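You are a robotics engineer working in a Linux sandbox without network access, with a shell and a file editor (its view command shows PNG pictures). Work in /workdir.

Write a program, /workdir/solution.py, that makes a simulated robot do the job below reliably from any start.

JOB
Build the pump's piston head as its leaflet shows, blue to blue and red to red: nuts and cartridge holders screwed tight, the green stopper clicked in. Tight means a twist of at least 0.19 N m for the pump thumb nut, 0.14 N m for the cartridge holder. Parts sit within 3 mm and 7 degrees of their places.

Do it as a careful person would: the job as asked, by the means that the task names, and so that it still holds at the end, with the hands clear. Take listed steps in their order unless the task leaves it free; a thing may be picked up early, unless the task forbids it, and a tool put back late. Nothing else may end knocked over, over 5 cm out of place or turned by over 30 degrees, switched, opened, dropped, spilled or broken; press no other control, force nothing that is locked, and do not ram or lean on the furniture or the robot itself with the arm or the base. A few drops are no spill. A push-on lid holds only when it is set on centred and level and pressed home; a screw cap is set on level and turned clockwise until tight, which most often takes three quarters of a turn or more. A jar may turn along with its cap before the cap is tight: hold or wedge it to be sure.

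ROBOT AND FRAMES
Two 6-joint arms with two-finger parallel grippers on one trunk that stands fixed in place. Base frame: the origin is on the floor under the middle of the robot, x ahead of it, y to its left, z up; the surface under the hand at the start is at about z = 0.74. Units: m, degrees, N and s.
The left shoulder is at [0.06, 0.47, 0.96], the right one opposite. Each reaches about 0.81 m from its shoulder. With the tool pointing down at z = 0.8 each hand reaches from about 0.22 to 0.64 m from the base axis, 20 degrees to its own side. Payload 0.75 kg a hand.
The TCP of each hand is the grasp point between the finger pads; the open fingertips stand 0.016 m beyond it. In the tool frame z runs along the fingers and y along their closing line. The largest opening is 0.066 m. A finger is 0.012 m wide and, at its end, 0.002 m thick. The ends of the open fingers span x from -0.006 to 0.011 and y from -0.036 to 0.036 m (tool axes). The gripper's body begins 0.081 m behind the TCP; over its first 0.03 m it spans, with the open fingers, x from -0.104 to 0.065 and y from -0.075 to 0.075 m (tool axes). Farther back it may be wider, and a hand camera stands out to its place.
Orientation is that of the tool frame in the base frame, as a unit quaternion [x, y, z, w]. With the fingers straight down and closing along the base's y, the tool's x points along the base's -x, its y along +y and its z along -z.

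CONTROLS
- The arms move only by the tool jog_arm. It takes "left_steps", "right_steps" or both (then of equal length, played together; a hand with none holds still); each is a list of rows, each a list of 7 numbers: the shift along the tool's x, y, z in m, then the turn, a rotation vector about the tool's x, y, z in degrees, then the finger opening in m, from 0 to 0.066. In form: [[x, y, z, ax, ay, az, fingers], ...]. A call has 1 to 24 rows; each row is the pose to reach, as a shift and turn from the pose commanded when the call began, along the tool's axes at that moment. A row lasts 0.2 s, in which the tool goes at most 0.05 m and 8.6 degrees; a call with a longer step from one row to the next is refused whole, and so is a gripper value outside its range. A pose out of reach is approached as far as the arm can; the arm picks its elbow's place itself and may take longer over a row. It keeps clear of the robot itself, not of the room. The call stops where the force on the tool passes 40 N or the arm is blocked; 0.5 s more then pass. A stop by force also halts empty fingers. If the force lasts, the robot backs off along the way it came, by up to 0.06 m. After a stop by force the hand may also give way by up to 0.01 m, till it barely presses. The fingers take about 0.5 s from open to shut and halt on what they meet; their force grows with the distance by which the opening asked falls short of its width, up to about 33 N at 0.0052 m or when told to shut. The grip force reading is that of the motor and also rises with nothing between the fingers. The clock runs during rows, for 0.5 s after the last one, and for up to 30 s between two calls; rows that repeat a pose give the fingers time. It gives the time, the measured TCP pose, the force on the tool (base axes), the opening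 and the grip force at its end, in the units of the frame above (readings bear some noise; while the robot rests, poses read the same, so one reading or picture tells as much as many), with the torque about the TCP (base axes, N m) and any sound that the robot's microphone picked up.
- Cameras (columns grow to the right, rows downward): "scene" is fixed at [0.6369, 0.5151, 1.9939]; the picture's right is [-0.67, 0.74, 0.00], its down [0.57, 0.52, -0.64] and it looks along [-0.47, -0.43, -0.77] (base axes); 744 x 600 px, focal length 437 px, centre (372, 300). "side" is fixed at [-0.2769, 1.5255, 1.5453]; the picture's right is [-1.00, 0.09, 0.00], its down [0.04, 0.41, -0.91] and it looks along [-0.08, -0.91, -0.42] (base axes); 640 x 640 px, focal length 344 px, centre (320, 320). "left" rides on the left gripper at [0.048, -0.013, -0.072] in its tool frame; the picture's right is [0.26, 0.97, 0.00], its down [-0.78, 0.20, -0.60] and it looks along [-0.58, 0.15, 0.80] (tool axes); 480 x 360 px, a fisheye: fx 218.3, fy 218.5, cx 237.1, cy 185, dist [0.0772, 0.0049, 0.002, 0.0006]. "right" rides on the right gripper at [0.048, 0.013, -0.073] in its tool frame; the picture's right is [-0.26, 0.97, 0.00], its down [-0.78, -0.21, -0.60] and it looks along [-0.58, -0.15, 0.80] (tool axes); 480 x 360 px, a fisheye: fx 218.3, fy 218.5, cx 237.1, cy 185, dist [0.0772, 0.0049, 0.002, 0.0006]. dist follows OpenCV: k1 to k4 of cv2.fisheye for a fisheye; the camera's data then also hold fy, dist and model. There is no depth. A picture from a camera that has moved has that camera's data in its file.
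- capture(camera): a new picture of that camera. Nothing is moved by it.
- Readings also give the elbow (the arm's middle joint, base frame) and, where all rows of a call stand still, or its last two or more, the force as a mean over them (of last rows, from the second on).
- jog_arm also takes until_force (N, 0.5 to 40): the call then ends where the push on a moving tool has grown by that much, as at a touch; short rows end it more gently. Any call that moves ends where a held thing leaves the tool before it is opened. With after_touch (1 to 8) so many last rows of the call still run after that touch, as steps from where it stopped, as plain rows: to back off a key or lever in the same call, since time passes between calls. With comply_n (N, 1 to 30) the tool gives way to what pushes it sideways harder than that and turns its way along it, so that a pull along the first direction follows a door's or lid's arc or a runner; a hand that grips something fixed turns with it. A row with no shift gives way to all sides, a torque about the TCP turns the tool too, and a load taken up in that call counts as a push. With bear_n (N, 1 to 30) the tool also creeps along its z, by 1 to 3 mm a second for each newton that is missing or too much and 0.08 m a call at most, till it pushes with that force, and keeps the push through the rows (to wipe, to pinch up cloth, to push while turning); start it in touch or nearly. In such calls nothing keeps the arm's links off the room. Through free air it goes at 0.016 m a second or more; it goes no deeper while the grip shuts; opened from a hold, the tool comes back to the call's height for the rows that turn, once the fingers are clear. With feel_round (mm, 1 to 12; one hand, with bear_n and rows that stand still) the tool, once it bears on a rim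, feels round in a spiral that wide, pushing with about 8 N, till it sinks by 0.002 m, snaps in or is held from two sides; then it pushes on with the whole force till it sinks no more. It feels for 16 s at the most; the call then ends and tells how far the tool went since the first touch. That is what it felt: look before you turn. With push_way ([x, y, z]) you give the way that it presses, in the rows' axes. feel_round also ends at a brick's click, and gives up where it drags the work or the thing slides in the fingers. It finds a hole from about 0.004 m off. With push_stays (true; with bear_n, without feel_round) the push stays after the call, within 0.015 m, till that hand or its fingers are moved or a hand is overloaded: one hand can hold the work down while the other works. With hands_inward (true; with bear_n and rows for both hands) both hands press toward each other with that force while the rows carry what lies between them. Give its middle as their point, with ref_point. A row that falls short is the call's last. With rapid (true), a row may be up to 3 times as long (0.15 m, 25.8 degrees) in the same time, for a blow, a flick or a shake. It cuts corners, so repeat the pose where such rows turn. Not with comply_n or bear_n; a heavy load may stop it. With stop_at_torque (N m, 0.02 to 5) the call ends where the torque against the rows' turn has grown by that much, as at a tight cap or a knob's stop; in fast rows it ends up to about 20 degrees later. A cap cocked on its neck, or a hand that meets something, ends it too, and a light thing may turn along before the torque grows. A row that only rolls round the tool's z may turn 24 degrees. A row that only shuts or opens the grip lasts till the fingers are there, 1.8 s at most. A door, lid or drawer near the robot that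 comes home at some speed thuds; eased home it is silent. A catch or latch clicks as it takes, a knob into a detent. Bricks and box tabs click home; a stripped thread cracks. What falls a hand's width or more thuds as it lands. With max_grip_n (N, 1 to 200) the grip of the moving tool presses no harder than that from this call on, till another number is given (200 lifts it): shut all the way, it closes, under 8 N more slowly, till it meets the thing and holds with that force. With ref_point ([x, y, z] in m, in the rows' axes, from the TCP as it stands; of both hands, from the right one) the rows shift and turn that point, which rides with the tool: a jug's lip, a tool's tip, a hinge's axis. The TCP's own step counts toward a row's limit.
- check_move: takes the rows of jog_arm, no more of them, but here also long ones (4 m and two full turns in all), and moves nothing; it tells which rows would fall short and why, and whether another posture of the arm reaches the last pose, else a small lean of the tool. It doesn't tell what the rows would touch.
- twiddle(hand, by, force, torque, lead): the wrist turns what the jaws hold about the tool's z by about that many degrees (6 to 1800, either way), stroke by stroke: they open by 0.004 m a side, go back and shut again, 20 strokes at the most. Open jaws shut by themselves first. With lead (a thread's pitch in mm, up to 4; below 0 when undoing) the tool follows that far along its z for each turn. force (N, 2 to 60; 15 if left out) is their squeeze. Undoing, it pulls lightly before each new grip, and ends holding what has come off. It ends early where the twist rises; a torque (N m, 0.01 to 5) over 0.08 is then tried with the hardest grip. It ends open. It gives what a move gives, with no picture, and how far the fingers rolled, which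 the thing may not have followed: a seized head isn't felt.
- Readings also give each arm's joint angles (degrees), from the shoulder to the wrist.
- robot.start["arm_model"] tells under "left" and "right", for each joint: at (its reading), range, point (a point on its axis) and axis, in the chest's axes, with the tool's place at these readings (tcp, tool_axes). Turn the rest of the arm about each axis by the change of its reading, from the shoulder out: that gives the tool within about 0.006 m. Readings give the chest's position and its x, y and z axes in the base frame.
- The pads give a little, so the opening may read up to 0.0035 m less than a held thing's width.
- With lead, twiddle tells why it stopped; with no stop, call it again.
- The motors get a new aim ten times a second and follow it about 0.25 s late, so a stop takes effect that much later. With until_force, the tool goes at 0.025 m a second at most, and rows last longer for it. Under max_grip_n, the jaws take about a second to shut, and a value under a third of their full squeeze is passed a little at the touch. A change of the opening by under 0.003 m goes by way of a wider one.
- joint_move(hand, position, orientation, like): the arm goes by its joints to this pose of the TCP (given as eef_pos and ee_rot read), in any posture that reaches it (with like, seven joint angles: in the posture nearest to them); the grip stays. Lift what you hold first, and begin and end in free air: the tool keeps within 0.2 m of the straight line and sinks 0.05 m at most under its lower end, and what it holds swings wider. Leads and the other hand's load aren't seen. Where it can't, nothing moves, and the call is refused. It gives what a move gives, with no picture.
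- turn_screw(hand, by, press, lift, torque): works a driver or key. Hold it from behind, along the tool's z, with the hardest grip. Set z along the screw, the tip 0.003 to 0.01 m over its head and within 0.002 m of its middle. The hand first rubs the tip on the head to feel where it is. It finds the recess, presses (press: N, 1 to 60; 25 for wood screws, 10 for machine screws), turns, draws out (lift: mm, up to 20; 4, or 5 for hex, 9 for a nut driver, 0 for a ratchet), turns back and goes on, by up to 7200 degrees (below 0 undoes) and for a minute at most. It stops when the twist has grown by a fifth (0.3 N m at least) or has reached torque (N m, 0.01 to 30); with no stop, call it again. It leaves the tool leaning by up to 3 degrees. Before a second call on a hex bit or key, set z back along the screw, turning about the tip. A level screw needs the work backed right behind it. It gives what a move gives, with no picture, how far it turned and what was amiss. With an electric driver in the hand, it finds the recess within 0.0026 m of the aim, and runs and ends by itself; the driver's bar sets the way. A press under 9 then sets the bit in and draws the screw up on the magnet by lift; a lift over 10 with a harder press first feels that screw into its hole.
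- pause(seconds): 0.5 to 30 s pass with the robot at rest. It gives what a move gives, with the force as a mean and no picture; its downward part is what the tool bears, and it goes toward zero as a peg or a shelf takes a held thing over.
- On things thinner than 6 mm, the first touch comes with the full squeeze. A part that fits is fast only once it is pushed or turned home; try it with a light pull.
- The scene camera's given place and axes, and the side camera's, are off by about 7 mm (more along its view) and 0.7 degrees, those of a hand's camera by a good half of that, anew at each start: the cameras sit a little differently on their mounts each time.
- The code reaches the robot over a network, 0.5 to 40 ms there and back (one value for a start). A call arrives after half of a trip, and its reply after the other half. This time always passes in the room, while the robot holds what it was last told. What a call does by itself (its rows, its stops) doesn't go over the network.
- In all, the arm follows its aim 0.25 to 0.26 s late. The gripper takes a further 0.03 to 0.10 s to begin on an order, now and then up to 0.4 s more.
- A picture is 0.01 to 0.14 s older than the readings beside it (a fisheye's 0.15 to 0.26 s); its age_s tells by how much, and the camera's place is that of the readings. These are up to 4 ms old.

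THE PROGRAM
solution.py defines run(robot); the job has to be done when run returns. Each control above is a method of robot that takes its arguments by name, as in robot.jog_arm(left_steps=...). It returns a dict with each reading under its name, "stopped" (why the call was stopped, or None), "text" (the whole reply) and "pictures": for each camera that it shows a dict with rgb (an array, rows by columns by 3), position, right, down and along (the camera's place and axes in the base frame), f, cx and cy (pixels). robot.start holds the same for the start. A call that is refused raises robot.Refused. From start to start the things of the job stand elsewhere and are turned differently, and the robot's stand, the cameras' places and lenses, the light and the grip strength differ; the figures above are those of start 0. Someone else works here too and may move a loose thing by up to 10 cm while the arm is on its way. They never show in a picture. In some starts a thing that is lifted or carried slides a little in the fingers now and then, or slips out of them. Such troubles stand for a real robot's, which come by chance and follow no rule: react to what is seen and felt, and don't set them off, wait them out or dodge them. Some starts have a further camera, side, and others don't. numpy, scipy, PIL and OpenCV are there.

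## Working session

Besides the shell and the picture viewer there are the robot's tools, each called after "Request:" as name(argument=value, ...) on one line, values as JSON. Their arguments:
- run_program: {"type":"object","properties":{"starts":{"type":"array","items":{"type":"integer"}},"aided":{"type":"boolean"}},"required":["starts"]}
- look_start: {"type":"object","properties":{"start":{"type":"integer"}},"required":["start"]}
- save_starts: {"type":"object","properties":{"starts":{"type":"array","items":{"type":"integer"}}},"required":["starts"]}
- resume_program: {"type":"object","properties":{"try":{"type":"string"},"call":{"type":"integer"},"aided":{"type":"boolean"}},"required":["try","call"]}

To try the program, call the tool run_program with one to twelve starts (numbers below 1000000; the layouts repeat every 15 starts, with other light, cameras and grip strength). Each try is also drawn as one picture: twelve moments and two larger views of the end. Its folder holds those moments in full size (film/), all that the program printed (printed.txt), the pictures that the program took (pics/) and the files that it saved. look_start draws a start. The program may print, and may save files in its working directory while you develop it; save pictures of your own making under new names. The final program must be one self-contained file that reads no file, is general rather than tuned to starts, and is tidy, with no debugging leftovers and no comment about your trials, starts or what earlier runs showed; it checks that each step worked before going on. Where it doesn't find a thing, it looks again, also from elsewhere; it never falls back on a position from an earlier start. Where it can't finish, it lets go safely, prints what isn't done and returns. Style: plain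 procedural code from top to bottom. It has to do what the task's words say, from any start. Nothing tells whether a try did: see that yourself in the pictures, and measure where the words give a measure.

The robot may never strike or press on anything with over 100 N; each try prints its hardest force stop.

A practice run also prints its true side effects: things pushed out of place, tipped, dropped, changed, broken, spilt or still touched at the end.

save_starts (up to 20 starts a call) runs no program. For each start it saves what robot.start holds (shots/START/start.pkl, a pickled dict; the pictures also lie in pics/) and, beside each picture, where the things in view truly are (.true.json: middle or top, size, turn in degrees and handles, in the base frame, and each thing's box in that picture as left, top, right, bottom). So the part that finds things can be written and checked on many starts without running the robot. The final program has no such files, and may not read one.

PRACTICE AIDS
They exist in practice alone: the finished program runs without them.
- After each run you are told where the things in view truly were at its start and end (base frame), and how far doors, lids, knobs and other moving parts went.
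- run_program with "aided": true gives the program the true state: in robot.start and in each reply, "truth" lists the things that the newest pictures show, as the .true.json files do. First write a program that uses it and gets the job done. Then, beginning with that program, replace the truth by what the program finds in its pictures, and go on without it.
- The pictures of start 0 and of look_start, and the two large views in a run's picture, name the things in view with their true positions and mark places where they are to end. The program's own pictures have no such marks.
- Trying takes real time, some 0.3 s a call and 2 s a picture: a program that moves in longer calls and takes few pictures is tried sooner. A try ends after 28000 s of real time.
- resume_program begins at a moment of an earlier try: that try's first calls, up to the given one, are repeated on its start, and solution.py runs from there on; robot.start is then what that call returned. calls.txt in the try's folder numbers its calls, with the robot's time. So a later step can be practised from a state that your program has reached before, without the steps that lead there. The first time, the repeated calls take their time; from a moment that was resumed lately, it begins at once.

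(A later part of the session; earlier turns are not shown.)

```bash
cd /workdir && cat src/60_planning.py src/70_survey.py
```

```text
# ---------------------------------------------------------------- planning

# The middle of the fingertips' edge, where a part is pinched, in the tool's frame.
TIP = np.array([2.6, 0, 15]) * MM
REGRIP_COST = 6


def hand_balls(opening):
    """Balls (x, y, z, radius) that fill the gripper, in the tool's frame."""
    balls = [(53, -12, -86, 15), (53, 12, -86, 15), (-85, 0, -110, 30), (-50, 0, -108, 28)]
    balls += [(0, 0, z, 42) for z in (-135, -170, -205)]
    balls += [(x, y, -98, 19) for x in (-15, 15) for y in (-60, -40, -20, 0, 20, 40, 60)]
    levels = (-82, -51, -38, 16)
    for z in (14.8, 12.5, 9.5, 6, 1.5, -4, -11, -19, -28, -38, -50, -62, -74):
        back, front = np.interp(z, levels, (-20, -26, -22, -2)), np.interp(z, levels, (19, 27, 19, 7.5))
        inner, outer = np.interp(z, levels, (6, 6, 5.5, 0)), np.interp(z, levels, (26.5, 26.5, 26, 2))
        half = (outer - inner) / 2
        balls += [(x, side * (opening / 2 / MM + inner + half), z, 1.1 * half)
                  for x in np.linspace(back + half, front - half, 4) for side in (-1, 1)]
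    return np.array(balls) * MM


def part_balls(kind):
    """Balls that cover a part, in its own frame."""
    radius = min(kind.radius, 0.02)
    ends = max(kind.long / 2 - radius, 0)
    return np.array([(x, y, z, 1.2 * radius) for x in {radius - kind.radius, kind.radius - radius}
                     for y in np.unique(np.linspace(-ends, ends, 7))
                     for z in np.linspace(0, kind.height, 3 + int(kind.height / radius))[1:-1]])


def placed_balls(poses, balls):
    """Balls of a frame, for each of its poses."""
    centres = balls[:, :3] @ np.swapaxes(poses[..., :3, :3], -1, -2) + poses[..., None, :3, 3]
    return np.concatenate([centres, np.broadcast_to(balls[:, 3:], (*centres.shape[:-1], 1))], -1)


def gaps(balls, bodies, far=0.03):
    """Each ball's distance from the nearest body, up to far."""
    flat = balls.reshape(-1, 4)
    gap = np.full(len(flat), far)
    for body in bodies:
        boxes, cones = body.shape.boxes, body.shape.cones
        radii = cones[:, 4:].max(1)
        centres = np.vstack([boxes[:, :3], np.c_[cones[:, :2], cones[:, 2:4].mean(1)]])
        halves = np.vstack([boxes[:, 3:], np.c_[radii, radii, (cones[:, 3] - cones[:, 2]) / 2]])
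        local = within(body.T, flat[:, :3])
        near = np.flatnonzero(((local + flat[:, 3:] + far > (centres - halves).min(0))
                               & (local - flat[:, 3:] - far < (centres + halves).max(0))).all(1))
        for index, (centre, half) in enumerate(zip(centres, halves)):
            offset = np.abs(local[near] - centre)
            beyond = offset - half if index < len(boxes) else np.c_[length(offset[:, :2]), offset[:, 2]] - half[1:]
            distance = length(np.maximum(beyond, 0)) + np.minimum(beyond.max(1), 0)
            gap[near] = np.minimum(gap[near], distance - flat[near, 3])
    return gap.reshape(balls.shape[:-1])


def obstacles(*ignored):
    return [TRUNK, cell.table, cell.tray, cell.leaflet] + without(cell.parts, *ignored)


def hand_axes(azimuth, lean):
    """Tool axes with the fingers pointing down, leaning towards azimuth and closing level."""
    return rot_z(azimuth) @ rot_y(np.pi - lean)


def joint_line(arm, start, end):
    """Postures from start to end, close enough for a row each."""
    poses = [chain(arm, start + share * (end - start))[0] for share in np.linspace(0, 1, 7)]
    steps = np.array([step_between(a, b) for a, b in zip(poses, poses[1:])])
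    count = 1 + int(6 * max(length(steps[:, :3]).max() / 0.04, length(steps[:, 3:]).max() / (7.5 * DEG)))
    return [start + (end - start) * (i + 1) / count for i in range(count)]


def raised(arm, q, rise):
    """The posture with the tool higher by rise, drawn in where the arm would not reach."""
    T = shifted(chain(arm, q)[0], rise * UP)
    wrist = T[:3, 3] - HAND * T[:3, 2] - arm.shoulder
    excess = max(length(wrist[:2]) - np.sqrt(max(0.59 ** 2 - wrist[2] ** 2, 0.04)), 0)
    return np.clip(posture(arm, shifted(T, -excess * unit(wrist * (1, 1, 0)))), JOINT_LOW, JOINT_HIGH)


def route_gaps(arm, route):
    """The room round the hand and its load at and between the postures of a route."""
    balls = hand_balls(max(arm.opening, arm.asked))
    if arm.load:
        balls = np.vstack([balls, placed_balls(arm.hold, part_balls(arm.load.kind))])
    fine = [a + share * (b - a) for a, b in zip(route, route[1:]) for share in (0, 1 / 3, 2 / 3)] + route[-1:]
    poses = np.array([chain(arm, q)[0] for q in fine])
    return gaps(placed_balls(poses, balls), obstacles(arm.load)).min(1)


def travel(arm, goal, rise=0.0):
    """Takes the hand to a true pose, or by rise over it, on the lowest route that keeps clear of everything."""
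    start, end = arm.q, motor_angles(arm, goal)
    if rise:
        end = raised(arm, end, rise)
    levels = [chain(arm, q)[0][2, 3] for q in (start, end)]
    best, least = None, np.inf
    for top in (0, max(levels), *(max(levels) + np.array([0.03, 0.06, 0.1, 0.14, 0.19]))):
        corners = [start] + [raised(arm, q, top - z) for q, z in zip((start, end), levels) if top > z + 0.005] + [end]
        route = [start] + [q for a, b in zip(corners, corners[1:]) for q in joint_line(arm, a, b)]
        room = route_gaps(arm, route)
        steps = np.arange(len(room)) * 1.5 * MM
        wanted = np.minimum(np.minimum(room[0] + steps, room[-1] + steps[::-1]) - 3 * MM, 0.022)
        lack = (wanted - room).max()
        if lack < least - MM:
            best, least = route, lack
        if lack <= 0:
            break
    if least > 0.02 or leeway(end) < -4 * DEG:
        raise Trouble(f"the {arm.hand} arm has no free way")
    follow(arm, best[1:-1] + [0.7 * best[-1] + 0.3 * best[-2], best[-1]])
    arm.parked = False
    if not arm.aim_known:
        restate(arm, end)


def park(arm):
    """Takes a hand up and out to its own side."""
    side = SIDE[arm.hand]
    if not arm.parked:
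        travel(arm, pose((0.36, 0.52 * side, 0.98), hand_axes(10 * DEG * side, 10 * DEG)))
        arm.parked = True


def make_ready(arm):
    """Parks the other hand and restates this one's aim, which drifts from its reckoning over many calls."""
    park(cell.arms[OTHER[arm.hand]])
    with contextlib.suppress(cell.robot.Refused):
        restate(arm, arm.q)


def grip_pose(azimuth, lean, point, cant=0.0):
    """The tool's pose when its fingertips pinch this point, with one finger lower by cant.

    Leaning fingertips pinch nearer their lower corner, so that a round part is not squeezed out ahead of them.
    """
    axes = hand_axes(azimuth, lean) @ rot_x(cant)
    return pose(point - axes @ TIP + rot_z(azimuth) @ (3.5 * np.sin(lean), 0, 2 * abs(np.sin(lean))) * MM, axes)


def grip_table(kind):
    """All grips in a part's frame, by lean and azimuth."""
    leans = (np.arange(-45, 66, 5) if kind.long else np.arange(-60, 91, 5)) * DEG
    azimuths, cants = ((-90, 90), range(-20, 21, 4)) if kind.long else (range(-180, 180, 10), [0])
    return np.array([[grip_pose(azimuth * DEG, lean, kind.grip_height * UP, cant * DEG)
                      for azimuth in azimuths for cant in cants] for lean in leans])


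def stance_costs(arm, tools, opening, rise, part, lenient=False):
    """How awkward each tool pose is for handling a part; infinite where it, or one higher by rise, can't be taken."""
    costs = np.full(tools.shape[:-2], np.inf)
    q = posture(arm, tools)
    if leeway(q).max() < -5 * DEG:
        return costs
    typical = q.reshape(-1, 6)[np.argmin(np.abs(q[..., 3]) + np.abs(q[..., 5]) - 5 * leeway(q))]
    # The arm's error counts as a shift of the wrist and as offsets of its three joints.
    shift, offsets = np.linalg.solve(np.c_[np.eye(6, 3), jacobian(arm, typical)[:, 3:]],
                                     pose_error(arm, typical)).reshape(2, 3)
    q, higher = (posture(arm, pose(up * UP - shift) @ tools) - np.r_[0, 0, 0, offsets] for up in (0, rise))
    spare = np.minimum(leeway(q), leeway(higher))
    usable = spare > -4 * DEG * lenient
    balls = hand_balls(opening)
    room = np.minimum(gaps(placed_balls(tools[usable], balls), obstacles(part)),
                      gaps(placed_balls(tools[usable], hand_balls(part.kind.grip_width)), [cell.tray]))
    room /= 1 + length(balls[:, :3] - TIP) / 0.07
    crowding = np.exp(-np.maximum(room, -2 * MM) / (1.3 * MM)) @ np.minimum(0.4 + balls[:, 3] / (2 * MM), 5)
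    stretch = (2.5 if part.kind.long else 0.7) * np.exp((outreach(q[usable])[1] - 0.58) / 0.02)
    costs[usable] = (np.where(room.min(1, initial=1) > -1.5 * MM * lenient, crowding, np.inf) + stretch
                     + 2 * np.exp(-spare[usable] / (4 * DEG)) + 0.3 * q[usable, 3] ** 2 + 0.15 * q[usable, 5] ** 2)
    return costs


def grip_costs(arm, part, T, rise, slack):
    """The cost of each grip in the table, with the part at T and the jaws wider than it by slack."""
    table = part.kind.table
    leaning = 2 * (1 + table[..., 2, 2]) + 3 * np.maximum(table[..., 2, 0], 0) + 14 * np.sqrt(np.abs(table[..., 2, 1]))
    return leaning + stance_costs(arm, T @ table, min(part.kind.grip_width + slack, WIDEST), rise, part)


def resting_places(part):
    """Poses on the tray's floor where a part can be put down with room around it."""
    kind = part.kind
    turns = [rot_z(yaw * DEG) for yaw in range(0, 360, 30)]
    attitudes = [pose(axes=turn) for turn in (turns if kind.long else turns[:1])]
    if tilt(part.T) > 60 * DEG:
        attitudes += [pose(kind.radius * UP, turn @ rot_x(np.pi / 2)) @ pose(-kind.height / 2 * UP) for turn in turns]
    places = []
    for attitude, y in itertools.product(attitudes, (-0.26, -0.13, 0, 0.13)):
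        spots = floor_points(plan_grid((-0.18, y), (0.06, y + 0.13), 0.012)).reshape(-1, 3)
        poses = np.array([shifted(attitude, spot) for spot in spots])
        balls = placed_balls(poses, part_balls(kind))
        local = within(cell.tray.T, balls[..., :3])[..., :2]
        rim = np.minimum(local - TRAY_LOW, TRAY_HIGH - local).min(-1) - balls[..., 3] - 5 * MM
        fixtures = SimpleNamespace(T=cell.tray.T, shape=FIXTURES)
        room = np.minimum(gaps(balls, [fixtures] + without(cell.parts, part), 0.06), 2 * rim).min(1)
        if room.max() > 6 * MM:
            places.append(poses[room.argmax()])
    return places


def carrying_costs(part, poses, rise, slack):
    """Costs by pose, arm and grip. A round part may be turned at will, so only its best azimuth counts."""
    costs = np.array([[grip_costs(arm, part, T, rise, slack) for arm in cell.arms.values()] for T in poses])
    return costs if part.kind.long else costs.min(-1, keepdims=True)


def plan_carry(part, seats):
    """The arm and grip for the next carry of a part: to one of the seats, or to a resting place on its way.

    A resting place lets the other arm take over, or the same arm with a better grip.
    Grips like one that has already been tried are shunned.
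    """
    taking = np.array([grip_costs(arm, part, part.T, 0.035, 0.014) for arm in cell.arms.values()])
    for tried in cell.tried:
        taking += 3 * np.exp(-(((part.T @ part.kind.table - tried) / (1, 0.6, 1, 0.03)) ** 2).sum((-1, -2)))
    rise = part.kind.hood + part.kind.entry - part.kind.release + 0.02
    targets, leaving = list(seats), carrying_costs(part, seats, rise, 0.008)
    rests = resting_places(part) if (taking + leaving).min() > taking.min() + leaving.min() + REGRIP_COST else []
    if rests:
        resting = carrying_costs(part, rests, 0.035, 0.014)
        onward = leaving
        for _ in range(3):
            remaining = (resting + onward.min(0)).min((1, 2, 3), keepdims=True)
            onward = np.concatenate([leaving, resting + REGRIP_COST + remaining])
        targets, leaving = targets + rests, onward
    total = taking + leaving
    target, arm, *grip = np.unravel_index(total.argmin(), total.shape)
    return SimpleNamespace(cost=total.min(), part=part, arm=cell.arms[HANDS[arm]], grip=part.kind.table[tuple(grip)],
                           target=targets[target], direct=target < len(seats))


def heading_costs(arm, target, rise):
    """The target pose, turned in all ways about the held part's axis, and how awkward each is for arm and camera."""
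    part = arm.load
    turns = [0] if part.kind.long else np.arange(0, 360, 5) * DEG
    targets = np.array([target @ pose(axes=rot_z(turn)) for turn in turns])
    tools = targets @ inverse(arm.hold)
    costs = stance_costs(arm, tools, arm.opening + 0.008, rise, part, lenient=True)
    foot = carried(target, [rot_z(turn) @ (9 * MM, 0, 9 * MM) for turn in turns])
    for index in np.flatnonzero(costs < costs.min() + 6):
        costs[index] += 6 * hidden((tools[index] @ arm.mount)[:3, 3], foot, without(cell.parts, part)).mean()
    return targets, costs


def plan_strokes(part, seat):
    """The arm, lean and range of azimuths with which a part is best turned on its seat."""
    centre = carried(seat, part.kind.grip_height * UP)
    leans, azimuths = np.arange(0, 56, 5) * DEG, np.arange(-170, 171, 10) * DEG
    tools = np.array([[grip_pose(azimuth, lean, centre) for azimuth in azimuths] for lean in leans])
    plans = []
    for arm in cell.arms.values():
        table = stance_costs(arm, tools, part.kind.grip_width + 0.013, 0.018, part)
        for (lean, costs), limit in itertools.product(zip(leans, table), (3, 5, 12)):
            ends = np.flatnonzero(np.diff(np.r_[False, costs < limit, False])).reshape(-1, 2)
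            plans += [SimpleNamespace(arm=arm, lean=lean, azimuths=azimuths[first:last][::-1],
                                      merit=min(azimuths[last - 1] - azimuths[first], np.pi) - lean - limit / 5)
                      for first, last in ends if last > first + 3]
    if not plans:
        raise Trouble(f"no hand can turn the {part.name}")
    return max(plans, key=lambda plan: plan.merit)

# ---------------------------------------------------------------- surveying

# The spots on its own side of the tray at which each hand looks.
SPOTS = np.array([(-0.1, 0.2), (-0.1, 0.05), (-0.22, 0.05), (-0.22, 0.22), (-0.22, 0.38), (-0.08, 0.38),
                  (0.05, 0.38), (0.05, 0.22), (0.05, 0.06)])


def viewpoint(arm, spot, height):
    """A free tool pose, as steep as can be and at least this high over a spot, that points at it, or None."""
    for rise, lean in itertools.product((0, 0.03, 0.06), np.arange(-5, 61, 5) * DEG):
        axes = hand_axes(heading(spot - arm.shoulder), lean)
        T = pose(spot - axes[:, 2] * (height + rise) / np.cos(lean), axes)
        if (leeway(motor_angles(arm, T)) > 4 * DEG
                and gaps(placed_balls(T, hand_balls(WIDEST)), obstacles()).min() > 0.025):
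            return T
    return None


def tour(spots, height):
    """Has each hand in turn look at the spots on its side. Gives the views."""
    views = []
    for arm in cell.arms.values():
        park(cell.arms[OTHER[arm.hand]])
        arm.asked = WIDEST
        for spot in floor_points(spots * (1, SIDE[arm.hand])):
            goal = viewpoint(arm, spot, height + 0.04 * (not arm.fixes))
            if goal is not None:
                travel(arm, goal)
                views.append(look(arm))
    return views


def meet_tray():
    """Finds the cameras' mounts and, roughly, the tray. Until it is fitted, the leaflet counts as a wall behind it."""
    pictures = {hand: [cell.robot.start["pictures"][hand]] for hand in HANDS}
    views = [hand_view(arm, pictures[hand][0]) for hand, arm in cell.arms.items()]
    for x, y in ((0.36, 0.26), (0.42, 0.18), (0.32, 0.4)):
        for hand, arm in cell.arms.items():
            restate(arm, posture(arm, pose((x, y * SIDE[hand], 1.02), hand_axes(-15 * DEG * SIDE[hand], 0))))
            pictures[hand].append(cell.robot.capture(camera=hand)["pictures"][hand])
            fit_mount(arm, pictures[hand])
            views.append(hand_view(arm, pictures[hand][-1]))
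        T = find_tray(views)
        if T is not None:
            cell.tray.T = cell.table.T = cell.drive.T = T
            cell.leaflet = SimpleNamespace(T=T @ pose((0.12, 0, 0), rot_y(28 * DEG)),
                                           shape=shape(filling=[(0, 20, -400, 400, 0, 300)]))
            return
    raise Trouble("the kit's tray is not to be seen")


def recentre(views):
    """Moves the tray, with all that was located on it, to where the readings of both arms put it on average."""
    fixes = [(fix, chain(arm, fix.q)[0]) for arm in cell.arms.values() for fix in arm.fixes]
    if not all(arm.fixes for arm in cell.arms.values()):
        raise Trouble("a hand's camera can't make out the tray")
    read = np.array([T[:3, 3] for _, T in fixes]) * (1, 1, 0)
    seen = read + np.array([fix.error[:3] for fix, _ in fixes]) * (1, 1, 0)
    a, b = seen - seen.mean(0), read - read.mean(0)
    correction = pose(read.mean(0), rot_z(np.arctan2(np.cross(a, b)[:, 2].sum(), (a * b).sum()))) @ pose(-seen.mean(0))
    cell.tray.T = cell.table.T = cell.drive.T = correction @ cell.tray.T
    for fix, T in fixes:
        fix.error = step_between(T, correction @ moved(T, fix.error))
    for view in views:
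        view.C = correction @ view.C
    for arm in cell.arms.values():
        weigh_fixes(arm)


def refit_drive(views):
    """The drive block stands loose on the tray. If it has slid, all that is fitted has gone with it."""
    seen = fit_body(nearest_views(views, cell.drive.T[:3, 3]), DRIVE, cell.drive.T,
                    spread((6, 6, 0.1), (0.05, 0.05, 4)), without(cell.parts, cell.drive), (24, 8, 3, 3))
    slide = seen.T @ inverse(cell.drive.T)
    if seen.match > 0.5 and length(step_between(cell.drive.T, seen.T) / np.repeat((1.5 * MM, DEG), 3)) > 1:
        for part in cell.parts:
            if part.fitted:
                part.T = slide @ part.T


def survey(name=None, y=None):
    """Finds all loose parts, looking again from elsewhere while any is missing.

    The first survey also finds the leaflet. A later one gives the named part if that sits over its seat at y.
    """
    views, seated = [], None
    for shift, height in (((0, 0), 0.18), ((0.06, 0.08), 0.14)):
        views += tour(SPOTS + shift, height)
        if not name:
            recentre(views)
            leaflet = find_leaflet(views)
            if leaflet.match > 0.5:
                cell.leaflet = leaflet
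        elif not seated:
            refit_drive(views)
            seat, kind = seat_pose(name, y), KINDS[name]
            highest = kind.entry if kind.long else kind.release + 6 * MM
            seen = fit_seated(nearest_views(views, seat[:3, 3]), name, seat, highest,
                              [cell.tray] + [part for part in cell.parts if part.fitted])
            if seen.match > 0.52 and seen.quality > 0.38:
                seated, seen.fitted = seen, True
                cell.parts.append(seated)
        take_stock(views)
        if not any(map(missing, KINDS)):
            break
    return seated
```

```bash
cd /workdir && cat src/50_finding.py src/90_job.py
```

```text
# ---------------------------------------------------------------- finding things

def find_tray(views):
    """The tray's pose, roughly, from where the views show green on the table; None if they show too little."""
    pitch = 5 * MM
    places = plan_grid((0.1, -0.7), (0.95, 0.7), pitch)
    points = np.dstack([places, np.full(places.shape[:2], TRAY_FLOOR)])
    green, seen = 0, 0.5
    for view in views:
        pixels = project(view, points)
        colours, clear = sample(view.image, pixels), sample(view.clear, pixels)
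        table = colours[(clear > 0.99) & (places[..., 0] > 0.28) & (np.abs(places[..., 1]) < 0.55)]
        r, g, b = np.moveaxis(colours / np.percentile(table, 80, axis=0), -1, 0)
        green, seen = green + clear * (((g > 1.14 * r) & (g > 0.97 * b)) - 0.3), seen + clear
    best, found = 0.15, None
    for yaw in np.arange(-30, 31) * DEG:
        local = plan_grid((-0.4, -0.4), (0.401, 0.401), pitch) @ rot_z(yaw)[:2, :2]
        inside = ((local > TRAY_LOW) & (local < TRAY_HIGH)).all(-1)
        score = cv2.filter2D(green / seen, -1, inside / inside.sum(), borderType=cv2.BORDER_CONSTANT)
        if score.max() > best:
            best, found = score.max(), pose(points.reshape(-1, 3)[score.argmax()], rot_z(yaw))
    return found


def find_leaflet(views):
    """Fits the leaflet, which leans back behind the tray."""
    views = nearest_views(views, carried(cell.tray.T, (0.18, 0, 0.05)), 8)
    guesses = [cell.tray.T @ pose((0.16, y, -2 * MM), rot_y(28 * DEG)) for y in np.linspace(-0.2, 0.2, 9)]
    return max((fit_body(views, LEAFLET, guess, spread((20, 25, 1), (0.1, 1, 4)), [cell.drive], (24, 8, 3))
                for guess in guesses), key=lambda body: body.match)


def nearest_views(views, point, count=6):
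    showing = [view for view in views if sample(view.clear, project(view, point)[None, None])[0, 0] > 0.99]
    return sorted(showing, key=lambda view: length(view.C[:3, 3] - point))[:count]


def coloured(view, colour):
    """1 where a view shows this colour, else 0."""
    (hue, saturation, value), (hues, saturations, values) = np.moveaxis(view.tint, -1, 0), colour
    return view.clear * (((hue - hues[0]) % 360 <= hues[1] - hues[0]) & (value >= values[0]) & (value < values[1])
                         & (saturation >= saturations[0]) & (saturation < saturations[1]))


def colour_share(views, points, colour, blockers=()):
    """The share of these points' images that have the colour; a half if none is in sight."""
    hits, seen = 0.05, 0.1
    for view in views:
        pixels = project(view, points)[None]
        free = ~hidden(view.C[:3, 3], points, blockers)
        hits += sample(coloured(view, colour), pixels)[0] @ free
        seen += sample(view.clear, pixels)[0] @ free
    return hits / seen


def inner_points(kind):
    """Points inside a part, which show its colour from all sides."""
    return np.array([(0.6 * kind.radius * np.cos(a), 0.6 * max(kind.radius, kind.long / 2) * np.sin(a), z)
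                     for a in np.arange(8) * np.pi / 4 for z in kind.face * np.array([0.8, 1])])


def likely_places(views, kind, places, lying):
    """A map of how much each place looks like this kind of part, and the part's likely heading there."""
    points = floor_points(places, kind.radius + stand_heights(places) if lying else kind.face)
    colour, dots, total = 0, 0, 1e-3
    for view in views:
        pixels, ray = project(view, points), view.C[:3, 3] - points
        weight = sample(view.clear, pixels) * (0.2 * ray[..., 2] / (ray ** 2).sum(-1)) ** 3
        colour, total = colour + weight * sample(coloured(view, kind.colour), pixels), total + weight
        dots = dots + weight * sample(view.dots, pixels)
    pitch = places[1, 0, 0] - places[0, 0, 0]
    half = np.array([kind.radius, (kind.height if lying else kind.long) / 2])
    size = (int(length(half) / pitch) + 7) * pitch
    yaws = np.arange(0, 180, 5 if kind.long else 15 if lying else 180) * DEG
    scores = []
    for yaw in yaws:
        local = plan_grid((-size, -size), (size + pitch / 2, size + pitch / 2), pitch) @ rot_z(yaw)[:2, :2]
        beyond = (np.abs(local) - half).max(-1) if half[1] else length(local) - kind.radius
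        face, around = beyond < -MM, (beyond > 3 * MM) & (beyond < 9 * MM)
        contrast = 1 - cv2.filter2D(colour / total, -1, around / around.sum())
        if len(kind.holes) and not lying:
            holes = sum(length(local - (0, y)) < 2.1 * MM for y in kind.holes)
            contrast = 0.3 * contrast + np.clip(
                3 * cv2.filter2D(dots / total, -1, holes / holes.sum() - 1.5 * face / face.sum()), 0, 0.7)
        scores.append(contrast * cv2.filter2D(colour / total, -1, face / face.sum()))
    return np.max(scores, 0), yaws[np.argmax(scores, 0)]


def resting_poses(kind, place, yaw, lying):
    """The ways in which a part may rest at a place, each with its spread."""
    level = pose(floor_points(place), cell.tray.T[:3, :3] @ rot_z(yaw))
    if lying:
        return [(level @ pose((rise + kind.radius) * UP, rot_x(side * np.pi / 2)) @ pose(-kind.height / 2 * UP),
                 spread((5, 5, 1.5), (3, 3, 8))) for side in (-1, 1) for rise in {0, stand_heights(place)}]
    if kind.long:
        return [(level @ pose(axes=rot_z(turn)), spread((3, 3, 1), (0.7, 0.7, 3))) for turn in (0, np.pi)]
    poses = [(level, spread((2.5, 2.5, 0.3), 0.2))]
    beyond = np.r_[place - TRAY_HIGH, TRAY_LOW - place]
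    if abs(beyond.max()) < kind.radius + 5 * MM and kind.height < 2 * kind.radius:
        outward = rot_z(beyond.argmax() * np.pi / 2)
        poses += [(level @ pose((kind.height / 2 + 3 * MM) * UP, outward @ rot_y(lean * DEG))
                   @ pose(-kind.height / 2 * UP), spread(2.5, 8)) for lean in (-12, 18, 38)]
    return poses


def fit_part(views, name, prior, covariance, blockers, reaches=(8, 3, 3)):
    """A part fitted to views. Its quality tells how well edges and colour agree with them."""
    kind = KINDS[name]
    part = fit_body(views, kind.shape, prior, covariance, blockers, reaches)
    part.name, part.kind, part.fitted = name, kind, False
    part.colouring = colour_share(views, carried(part.T, inner_points(kind)), kind.colour, blockers)
    part.quality = part.match * (0.6 + 0.4 * part.colouring)
    return part


def fit_seated(views, name, seat, highest, blockers):
    """A part on its guide: straight, anywhere from its seat up to this height over it, or cocked at the entry."""
    kind = KINDS[name]
    doubt = spread((0.3, 0.3, 1.5), 0.4 if kind.long else 1)
    fits = [fit_part(views, name, shifted(seat, height * UP), doubt, blockers, (4, 3, 3))
            for height in np.arange(0, max(highest, 0) + 4 * MM, 3 * MM)]
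    if not kind.long:
        entry = shifted(seat, kind.entry * UP)
        fits.append(fit_part(views, name, entry, spread(1.5, (8, 8, 1)), blockers, (16, 8, 3, 3)))
        fits[-1].quality -= 0.06
    return max(fits, key=lambda fit: fit.quality)


def dot_share(views, T):
    """How well the pump head's blue and red dots show where they would with the head at T."""
    return np.mean([colour_share(views, carried(T, np.array([(-18.5, y, 33.5)]) * MM), colour)
                    for y, colour in ((25, BLUE), (-25, RED))])


def detect(views, name, lying=False):
    """The places where the views may show a part of this kind that is not yet known, best first."""
    kind, pitch = KINDS[name], 2 * MM
    places = plan_grid((-0.26, -0.58), (0.3, 0.58), pitch)
    score, yaws = likely_places(views, kind, places, lying)
    known, stout = [cell.leaflet, cell.tray] + cell.parts, kind.radius > 9 * MM
    middles = floor_points(places, (8 * MM if stout else 12 * MM) + lying * stand_heights(places))
    taken = gaps(np.dstack([middles, np.full(score.shape, stout * 5 * MM)]), known) < 0
    behind = within(cell.leaflet.T, floor_points(places))
    score[taken | ((behind[..., 0] > 0) & (np.abs(behind[..., 1]) < 0.21))] = 0
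    candidates = [(place, 0, 0.6) for place in PISTON_STANDS if name == "piston" and not lying]
    while len(candidates) < 5 and score.max() > 0.12:
        best = np.unravel_index(score.argmax(), score.shape)
        candidates.append((places[best], yaws[best], score[best]))
        score[length(places - places[best]) < max(2 * kind.radius, lying * kind.height / 2)] = 0
    found = []
    for place, yaw, likeness in candidates:
        near = nearest_views(views, floor_points(place, kind.face))
        fits = [fit_part(near, name, *each, known) for each in resting_poses(kind, place, yaw, lying)]
        part = max(fits, key=lambda fit: fit.quality * (1.15 if tilt(fit.T) < DEG else 1)
                   + (dot_share(near, fit.T) if name == "pump head" else 0))
        part.score = part.match * np.sqrt(part.colouring * likeness)
        found.append(part)
    return sorted(found, key=lambda part: -part.score)


def missing(name):
    """How many parts of this kind are not accounted for."""
    return len(KINDS[name].seats) - sum(part.name == name for part in cell.parts)


def take_stock(views):
    """Lists the loose parts that the views show: standing before lying ones, large and plain ones first."""
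    cell.parts = [part for part in cell.parts if part.fitted]
    names = sorted(KINDS, key=lambda name: (not KINDS[name].long, KINDS[name].colour[1][0] == 0, -KINDS[name].height))
    pale_spots = SimpleNamespace(T=cell.tray.T, shape=PALE_SPOTS)
    for lying, name in itertools.product((False, True), names):
        kind = KINDS[name]
        if not missing(name) or (lying and kind.long):
            continue
        for part in detect(views, name, lying):
            others = cell.parts + [pale_spots] * (lying and kind.colour == STEEL)
            apart = gaps(np.r_[carried(part.T, kind.height / 2 * UP), 0], others) > 4 * MM
            if missing(name) and apart and part.score > (0.45 if kind.long else 0.33):
                cell.parts.append(part)

# ---------------------------------------------------------------- the job

def wake(robot):
    """Sets up what is known before anything has been seen."""
    cell.drive = SimpleNamespace(name="drive block", T=np.eye(4), shape=DRIVE, fitted=True)
    cell.robot, cell.parts, cell.sounds = robot, [cell.drive], []
    cell.arms = {hand: SimpleNamespace(hand=hand, shoulder=np.array([0.06, 0.47 * SIDE[hand], 0.96]), fixes=[],
                                       lags=np.zeros((2, 6)), mount=drawn_mount(hand), asked=WIDEST, load=None,
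                                       parked=False) for hand in HANDS}
    cell.tray, cell.table = SimpleNamespace(T=np.eye(4), shape=TRAY), SimpleNamespace(T=np.eye(4), shape=TABLE)
    for kind in KINDS.values():
        kind.table = grip_table(kind)
    take_readings(robot.start)
    for arm in cell.arms.values():
        weigh_fixes(arm)


def put_aside(arm):
    """Puts the held part down on the nearest free place that the arm can get it to."""
    part = arm.load
    part.T = tool_pose(arm) @ arm.hold
    lift(arm, 0.02 + over_drive(arm) * (part.kind.entry + part.kind.hood))
    for place in sorted(resting_places(part), key=lambda T: length((T - part.T)[:3, 3])):
        if np.isfinite(heading_costs(arm, place, 0.02)[1].min()):
            put_down(arm, place)
            return
    raise Trouble(f"there is no place for the {part.name}")


def on_studs(arm):
    """Tells whether a held block has gone down over the studs, where it would jam if it were pulled back."""
    kind = arm.load.kind
    return kind.long and over_drive(arm) and held_height(arm, cell.drive.T) < kind.seat_z + kind.entry - 8 * MM


def free_hands():
    """Puts down whatever a hand still holds and takes both hands clear."""
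    for arm in sorted(cell.arms.values(), key=lambda each: bool(each.load)):
        if arm.load and gripping(arm) and not (arm.load.fitted or on_studs(arm)):
            put_aside(arm)
        elif not arm.parked:
            arm.load = None
            set_grip(arm, arm.opening + 0.01)
            lift(arm)
        park(arm)


def bring(name, seat, part):
    """Sets this part, or else a loose one of its kind, on its guide, by way of resting places if need be. Gives it."""
    seats = [seat, seat @ pose(axes=rot_z(np.pi))] if name == "wash housing" else [seat]
    targets = [shifted(T, KINDS[name].release * UP) for T in seats]
    for _ in range(6):
        if part and part.fitted and not perched(part, seat):
            return part
        choice = [part] if part else [loose for loose in cell.parts if loose.name == name and not loose.fitted]
        if not choice:
            raise Trouble(f"no loose {name} is to be seen")
        plan = min((plan_carry(each, targets) for each in choice), key=lambda each: each.cost)
        part = plan.part
        take(plan)
        part.fitted = False
        lift(plan.arm)
        if plan.direct:
            set_in(plan.arm, plan.target)
        else:
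            put_down(plan.arm, plan.target)
    raise Trouble(f"the {name} does not get to its place")


def fit(name, y):
    """Fits one part at this y on the drive block. After any trouble it goes on from what a new survey shows."""
    part, trouble, cell.tried = None, None, []
    for _ in range(8):
        try:
            if trouble:
                print(f"Looking again, as {trouble}.")
                free_hands()
                if part:
                    part.fitted = False
                part = survey(name, y)
            seat = seat_pose(name, y)
            part = bring(name, seat, part)
            if part.kind.lead:
                screw_down(part, seat)
            else:
                push_home(part, seat)
            part.T = seat
            return
        except (Trouble, cell.robot.Refused) as error:
            trouble = error
    raise Trouble(trouble)


def run(robot):
    steps = [(name, y) for name, kind in KINDS.items() for y in kind.seats]
    wake(robot)
    try:
        meet_tray()
        survey()
        while steps:
            fit(*steps[0])
            steps.pop(0)
        print("The piston head is built.")
    except (Trouble, robot.Refused) as trouble:
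        print(f"Gave up, as {trouble}. Not done: {', '.join(name for name, _ in steps)}.")
    for _ in range(3):
        try:
            free_hands()
            break
        except (Trouble, robot.Refused) as trouble:
            print(f"The hands are not clear yet, as {trouble}.")
```

```bash
cd /workdir && cat src/22_kit.py src/85_screwing.py; cat off.py y9.py
```

```text
# ---------------------------------------------------------------- the kit

# The tray's frame stands on its floor under the middle of the drive block; y points to the blue side.
TRAY_FLOOR, TABLE_TOP = 0.746, 0.740
TRAY_LOW, TRAY_HIGH = np.array([-210, -349.5]) * MM, np.array([108.7, 349.5]) * MM
TRAY_COLOUR = (0.44, 0.58, 0.52)
STANDS = [(-80.6, -49.3, 234.4, 315.6, 0, 17.5), (-78.5, -51.3, -243.3, -166.3, 0, 11.2),
          (-75.2, -54.4, -300.1, -279.4, 0, 9.1)]
FIXTURES = shape(filling=STANDS + [(-52, 52, -92, 92, 0, 130)])
TRAY = shape(
    boxes=STANDS, outline=[(-210, 108.7, -349.5, 349.5, -6, 2.4)],
    filling=[(-210, 108.7, -349.5, 349.5, -6, 0), (-210, -205, -349.5, 349.5, -6, 2.4),
             (104, 108.7, -349.5, 349.5, -6, 2.4), (-210, 108.7, -349.5, -345, -6, 2.4),
             (-210, 108.7, 345, 349.5, -6, 2.4)],
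    rings=[((-64.9, -229.8, 11.2), 6.2, 2), ((-64.9, -179.8, 11.2), 6.2, 2), ((-64.8, -289.7, 9.1), 3.1, 2)],
    lines=[((-189, -60, 0.3), (-189, 60, 0.3))] + [((-206, y, 0.3), (-189, y, 0.3)) for y in (-60, 60)])
DRIVE = shape(boxes=[(-25.1, 25.1, -78, 78, 12, 49.4)], outline=[(-51.3, 51.3, -91.8, 91.8, 0, 15)],
              filling=[(-52, 52, -92, 92, 0, 13)],
              lathes=[(0, y, [(2.85, 49.4), (2.85, 124), (1, 127)]) for y in (-63, 63)],
              rings=mirrored(((0, 25, 49.4), 7.9, 2), ((-41.1, 25, 15), 7.8, 2)))
# The label and the stands, which are as pale as steel.
PALE_SPOTS = shape(filling=[(-210, -185, -65, 65, 0, 20)] + [(*stand[:5], 40) for stand in STANDS])
TABLE = shape(filling=[(-2000, 2000, -2000, 2000, -200, -6)])
PISTON_STANDS = np.array([(-65, 250), (-65, 300)]) * MM
LEAFLET = shape(filling=[(0, 20, -210, 210, -10, 297)],
                lines=[((0, -210, z), (0, 210, z)) for z in (0, 297)] + [((0, y, 0), (0, y, 297)) for y in (-210, 210)])
TRUNK = SimpleNamespace(T=np.eye(4), shape=shape(filling=[(-200, 186, -650, 650, 700, 840)]))

PISTON = turned([(7.9, 0), (7.9, 25.5), (4, 25.5), (4, 66), (2.5, 68)], [(7.9, 0), (7.9, 25.5), (3.2, 67.5)])
NUT = turned([(8, 0), (8, 4.9), (12.7, 4.9), (12.7, 16.7)], [(12.7, 4.9), (12.7, 16.7), (3, 16.7)])
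CARTRIDGE = turned([(5.9, 0), (5.9, 27.5), (3, 27.5), (3, 31.5)], [(5.7, 0.7), (5.9, 27.5), (3, 31.5)])
HOLDER = turned([(12.9, 0), (12.9, 37.1)], [(12.9, 0.4), (12.9, 37.1), (11.6, 38), (1.7, 37.9)])
STOPPER = turned([(2.8, 0), (3.3, 7.4), (4.7, 7.4), (4.7, 38), (7.3, 38), (7.3, 58.4)],
                 [(2.8, 0), (4.7, 7.4), (7.3, 38), (7.3, 58.4), (5.8, 59.7)])
HOUSING = shape(boxes=[(-25.1, 25.1, -78, 78, 0, 29.7)],
                rings=mirrored(((0, 25, 29.7), 4.1, 2), ((0, 63, 29.7), 3.1, 2)))
HEAD = shape(boxes=[(-25.1, 25.1, -78, 78, 0, 33.5)], lathes=[(0, y, [(8, 33.5), (8, 41.5)]) for y in (-25, 25)],
             rings=[((0, 0, 33.5), 2.9, 2)] + mirrored(((0, 63, 33.5), 2.9, 2), ((0, 25, 41.2), 5.8, 2),
                                                      ((-18.5, 25, 33.5), 3.9, 2), ((-25.1, 25, 17.6), 6.3, 0)))


# Colours as ranges of hue in degrees, saturation and value, with the table's grey as white.
BRASS, ORANGE = ((31, 62), (0.33, 1), (0.4, 2)), ((13, 31), (0.38, 1), (0.5, 2))
TAN, TEAL = ((27, 52), (0.18, 0.55), (0.5, 2)), ((176, 198), (0.36, 1), (0.25, 2))
BLUE, RED = ((208, 240), (0.33, 1), (0.2, 2)), ((-14, 13), (0.3, 1), (0.2, 2))
GREEN, BLACK = ((110, 140), (0.36, 1), (0.2, 2)), ((175, 480), (0, 0.3), (0, 0.6))
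WHITE, STEEL = ((0, 360), (0, 0.18), (1.02, 3)), ((0, 360), (0, 0.18), (0.52, 3))


def kind(form, size, colour, face, grip, seats, levels, holes=(), lead=0, tight=0, hood=0, heft=0):
    """A kind of part, from millimetres.

    size: width, height and, of a block, length; face: the height at which its colour shows best;
    grip: height and width where the fingertips hold it; seats: y of its places on the drive block;
    levels: the height of its foot where it meets its guide, where it may be let go and when it is home;
    holes: y of the dark holes by which a pale part is told from the table;
    lead: the pitch of its thread; tight: the twist in N m at which that is tight;
    hood: how far it passes loosely over another part before it meets its guide;
    heft: the share that its weight adds to an arm's sag.
    """
    width, height, long = np.array([*size, 0][:3]) * MM
    entry_z, release_z, seat_z = np.array(levels) * MM
    return SimpleNamespace(shape=form, radius=width / 2, height=height, long=long, colour=colour, face=face * MM,
                           grip_height=grip[0] * MM, grip_width=grip[1] * MM, seats=np.array(seats) * MM,
                           seat_z=seat_z, entry=entry_z - seat_z, release=release_z - seat_z,
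                           holes=np.array(holes) * MM, lead=lead * MM, tight=tight, hood=hood * MM, heft=heft)


# In the leaflet's order.
KINDS = {
    "piston": kind(PISTON, (16, 68), STEEL, 25, (50, 8), (25, -25), (49.4, 28, 28), heft=0.05),
    "guide bush": kind(collar(12, 12), (24, 12), BRASS, 12, (6, 24), (25, -25), (96, 78, 53.7), heft=0.04),
    "wash seal": kind(collar(10, 9), (20, 9), BLACK, 9, (4.5, 20), (25, -25), (96, 80, 65.7)),
    "wash housing": kind(HOUSING, (50, 30, 156), WHITE, 30, (15, 50), (0,), (127, 49.4, 49.4),
                         holes=(-63, -25, 25, 63), heft=0.3),
    "piston seal": kind(collar(10, 9), (20, 9), ORANGE, 9, (4.5, 20), (25, -25), (96, 85, 79.4)),
    "pump head": kind(HEAD, (50, 42, 156), TAN, 33, (18, 50), (0,), (127, 80, 80), heft=0.37),
    "thumb nut": kind(NUT, (26, 17), TEAL, 15, (9, 26), (63, -63), (127, 119.7, 114), lead=1, tight=0.19),
    "inlet cartridge": kind(CARTRIDGE, (12, 32), BLUE, 12, (21, 12), (25,), (122, 104, 104)),
    "outlet cartridge": kind(CARTRIDGE, (12, 32), RED, 12, (21, 12), (-25,), (122, 104, 104)),
    "cartridge holder": kind(HOLDER, (26, 38), STEEL, 38, (24, 26), (25, -25), (122, 118.3, 114),
                             holes=(0,), lead=1.5, tight=0.14, hood=14, heft=0.13),
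    "stopper": kind(STOPPER, (15, 60), GREEN, 49, (48, 15), (0,), (114, 106, 106)),
}


def seat_pose(name, y):
    return cell.drive.T @ pose((0, y, KINDS[name].seat_z))


def plan_grid(low, high, pitch):
    """Places (x, y) of a map with x down its rows."""
    return np.dstack(np.meshgrid(*(np.arange(a, b, pitch) for a, b in zip(low, high)), indexing="ij"))


def on_tray(places):
    return ((places > TRAY_LOW) & (places < TRAY_HIGH)).all(-1)


def stand_heights(places):
    """The height of the stand at or close to each place; zero where there is none."""
    return np.max([top * MM * (np.abs(places / MM - ((x0 + x1) / 2, (y0 + y1) / 2))
                               < ((x1 - x0) / 2 + 5, (y1 - y0) / 2 + 15)).all(-1)
                   for x0, x1, y0, y1, _, top in STANDS], 0)


def floor_points(places, height=0.0):
    """Points at this height over the tray's floor or the table, for places (x, y) in the tray's frame."""
    levels = height + np.where(on_tray(places), 0, TABLE_TOP - TRAY_FLOOR)
    return carried(cell.tray.T, np.concatenate([places, levels[..., None]], -1))

# ---------------------------------------------------------------- screwing

def swing(plan, centre, end, pace):
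    """Aims that swing the hand to this azimuth, with its fingertips at centre and the wrist going slowly."""
    arm = plan.arm
    start = wrapped(heading(tool_pose(arm)[:3, 1]) - np.pi / 2)
    count = 1 + int(abs(end - start) * max(1 / pace, HAND * np.sin(plan.lean) / 0.018))
    shares = np.r_[1:count, count - 0.45, count - 0.15, count] / count
    return leading_aims(arm, arm.q, [motor_angles(arm, grip_pose(start + share * (end - start), plan.lean, centre))
                                     for share in shares])


def stroke(plan, centre, azimuths, pace, **stop):
    """Grips the part anew at the first azimuth and turns it to the last. Tells whether its twist stopped the hand."""
    arm = plan.arm
    arm.way = np.zeros(6)
    rest = arm.q - joint_lag(arm, arm.q, arm.way)
    back = [rest] * 2 + swing(plan, centre + MM * UP, azimuths[0], 20 * DEG)
    send(arm, back + back[-1:] * 2, [arm.width + 0.012] * (len(back) + 1) + [arm.width - 0.01], rapid=True)
    check_grip(arm)
    forth = swing(plan, centre, azimuths[-1], pace)[:23]
    try:
        send(arm, forth + forth[-1:], rapid=True, **stop)
    except Trouble:
        if "torque" not in str(cell.reply["stopped"]):
            raise
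        return True
    return False


def stroke_miss(plan, centre, azimuth):
    """How far the fingertips have ended from their place."""
    return carried(tool_pose(plan.arm), TIP) - carried(grip_pose(azimuth, plan.lean, centre), TIP)


def run_down(plan, kind, home, gap):
    """Runs a part down its thread by gap, with long quick strokes. Tells whether it came up against its twist."""
    advance = kind.lead * (plan.azimuths[0] - plan.azimuths[-1]) / (2 * np.pi)
    bias = 0.0
    for count in range(int((gap + 1.5 * MM) / advance)):
        centre = home + max(gap - count * advance, 0) * UP
        if stroke(plan, centre - bias * UP, plan.azimuths, 16 * DEG, stop_at_torque=kind.tight):
            return True
        miss = stroke_miss(plan, centre, plan.azimuths[-1])
        if length(miss[:2]) > 5 * MM:
            break
        bias = np.clip(bias + 0.4 * miss[2], -4 * MM, 4 * MM)
    return False


def tighten(plan, home):
    """Turns a snug part on with short slow strokes, as far as the fingers hold on it.

    The joints' friction makes a stop on torque come early, so these strokes have none.
    """
    middle = plan.azimuths.mean()
    centre, azimuths = home + 2 * MM * rot_z(middle)[:, 0], middle + np.array([18, -18]) * DEG
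    bias = 0.0
    for _ in range(6):
        stroke(plan, centre - bias * UP, azimuths, 2.5 * DEG)
        bias = np.clip(bias + 0.4 * stroke_miss(plan, centre, azimuths[-1])[2], -4 * MM, 4 * MM)


def screw_down(part, seat):
    """Runs a part down its thread until it is both felt and seen to be snug, then tightens it."""
    plan = plan_strokes(part, seat)
    arm, kind = plan.arm, part.kind
    home = carried(seat, kind.grip_height * UP)
    first, middle, last = (grip_pose(azimuth, plan.lean, home) for azimuth in np.linspace(*plan.azimuths[[0, -1]], 3))
    make_ready(arm)
    arm.asked, arm.width = kind.grip_width + 0.016, kind.grip_width
    for end in (last, first):
        travel(arm, end, 0.025)
        look(arm)
    stops = 0
    for _ in range(25):
        arm.asked = kind.grip_width + 0.016
        travel(arm, middle, 0.04)
        see_seated(arm, part, seat)
        gap = max((part.T - seat)[2, 3], 0)
        snug = stops > 0 and gap < (1.2 + 0.6 * stops) * MM
        if not snug and (stops == 3 or perched(part, seat)):
            break
        reach_down(arm, shifted(middle, gap * UP))
        arm.load, arm.hold = part, inverse(tool_pose(arm)) @ part.T
        if snug:
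            tighten(plan, home)
        else:
            stops += run_down(plan, kind, home, gap)
        arm.load = None
        set_grip(arm, kind.grip_width + 0.012)
        if not arm.aim_known:
            guess_aim(arm)
        lift(arm, 0.03)
        if snug:
            return
    raise Trouble(f"the {part.name} does not get tight")
# offline helpers: loads src + dev
import glob,pickle,json,os,sys,time
exec('\n'.join(open(f).read() for f in sorted(glob.glob('/workdir/src/*.py'))),globals())
exec(open('/workdir/dev.py').read(),globals())
from mont import mont
def fresh():
    cell.arms = {h: SimpleNamespace(hand=h, shoulder=np.array([.06, .47 * SIDE[h], .96]), fixes=[], lags=np.zeros((2, 6)), asked=WIDEST, load=None, mount=drawn_mount(h)) for h in HANDS}
    cell.tray = SimpleNamespace(T=np.eye(4), shape=TRAY); cell.parts=[]
    for a in cell.arms.values(): a.q=np.ones(6); weigh_fixes(a)
def rview(r):
    a=cell.arms[r[0]]; a.q=r[1]; a.opening=r[2]; return hand_view(a,r[3])
def recs(n): return pickle.load(open(sorted(glob.glob(f'/workdir/runs/*_start{n}/rec.pkl'))[-1],'rb'))
BASES={0:(505,0),1:(505,0),4:(505,0),7:(505,0),8:(505,0),12:(505,0),2:(555,100),3:(555,50),14:(555,50),5:(555,0),10:(555,0),6:(605,-100),9:(505,-50),11:(505,100),13:(555,-50)}
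NAMES = {'pump piston': 'piston', 'pump thumb nut': 'thumb nut', 'inlet check cartridge': 'inlet cartridge', 'outlet check cartridge': 'outlet cartridge', 'purge stopper': 'stopper'}
EXTRA={0:('stopper',.587,-.084,.746),1:('thumb nut',.559,.149,.746),3:('stopper',.46,-.203,.746),6:('stopper',.508,-.5,.74),13:('stopper',.399,-.032,.746)}
def truth(n):
    th=json.load(open(f'/workdir/shots/{n%15}/pics/000_scene.true.json'))['things']; out=[]
    B=cell.tray.T@inverse(pose((*np.array(BASES[n%15])/1000,.746)))
    if n%15 in EXTRA: e=EXTRA[n%15]; th.append(dict(name=e[0],centre=e[1:],foot_top_z=[e[3]],yaw=0,tilt=0))
    for t in th:
        m=NAMES.get(t['name'],t['name'])
        out.append(SimpleNamespace(name=m,kind=KINDS[m],shape=KINDS[m].shape,fitted=False,tilt=t['tilt'],T=B@pose([*t['centre'][:2],t['foot_top_z'][0]],rot_z((t['yaw']+90)*DEG*bool(KINDS[m].long)))))
    return out
def surveyed(n,redo=False):
    f=f'/tmp/sv{n}.pkl'; R=recs(n); fresh(); views=[]
    if os.path.exists(f) and not redo:
        cell.tray.T,m,Cs=pickle.load(open(f,'rb'))
        for h in HANDS: cell.arms[h].mount=m[h]
        for r,C in zip(R[4:],Cs): v=rview(r); v.C=C; v.located=True; balance(v); views.append(v)
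        return views
    fit_mount(cell.arms['left'],[R[0][3],R[1][3]]); fit_mount(cell.arms['right'],[R[2][3],R[3][3]])
    cell.tray.T=find_tray([rview(r) for r in R[:4]])
    for r in R[4:]:
        v=rview(r); locate(v); balance(v); views.append(v)
    pickle.dump((cell.tray.T,{h:cell.arms[h].mount for h in HANDS},[v.C for v in views]),open(f,'wb')); return views
def stream(run):
    out=[]
    with open(f'/workdir/runs/{run}/views.pkl','rb') as f:
        while True:
            try: out.append(pickle.load(f))
            except EOFError: return out
def body(name,T,fitted=False): return SimpleNamespace(name=name,kind=KINDS.get(name),shape=KINDS[name].shape if name in KINDS else DRIVE,T=T,fitted=fitted)
def picfiles(run):
    calls=[l.split() for l in open(f'/workdir/runs/{run}/calls.txt')]
    caps=[int(c[0]) for c in calls if len(c)>3 and c[3]=='capture']
    fs=sorted(f for f in glob.glob(f'/workdir/runs/{run}/pics/*.png') if not os.path.basename(f).startswith('000_'))
    fs.sort(key=lambda f:int(os.path.basename(f).split('_')[0]))
    return dict(zip(caps[::-1],fs[::-1]))
def loadpic(f):
    p=json.load(open(f[:-3]+'json')); p['rgb']=cv2.imread(f)[...,::-1]; return p
def reload_view(run,d,files=None):
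    fresh(); a=cell.arms[d['hand']]; a.q,a.opening,a.mount=d['q'],d['opening'],d['mount']; cell.tray.T=d['tray']
    cell.parts=[body(*p) for p in d['parts']]
    v=hand_view(a,loadpic((files or picfiles(run))[d['n']])); v.C,v.spread=d['C'],d['spread']; balance(v); return v
import sys, glob, re, numpy as np
# all hold fits of collars / nuts with a large move or low match
n = 0; M = []
for run in sys.argv[1:]:
  for d in sorted(glob.glob('runs/%s_*' % run)):
    take = None; odd = []
    for l in open(d + '/log.txt'):
        if ' TAKE ' in l: take = re.search(r'TAKE (.*?) (left|right).*lean (-?\d+)', l).groups()
        m = re.search(r'hold (v\d+).*fits (.*?) moved \[(.*?)\]', l)
        if m and re.search('seal|bush', take[0]):
            n += 1; s = np.array(m.group(3).split(), float); M.append((take[0], max(float(x.split('/')[0]) for x in m.group(2).split())))
            if np.linalg.norm(s[:3]) > 3.2 or np.linalg.norm(s[3:]) > 9: odd.append('%s %s mv %.1f/%.0f' % (m.group(1), ' '.join(x[:4] for x in m.group(2).split()), np.linalg.norm(s[:3]), np.linalg.norm(s[3:])))
        if 'WORKED' in l:
            if odd: print(d[5:], take[0], take[2], odd, l.split('calls')[1].split('q')[0])
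            odd = []
print(n)
for k in ('guide bush', 'wash seal', 'piston seal'): print(k, np.percentile([m for a, m in M if a == k], (0, 2, 10, 50, 90)))
```

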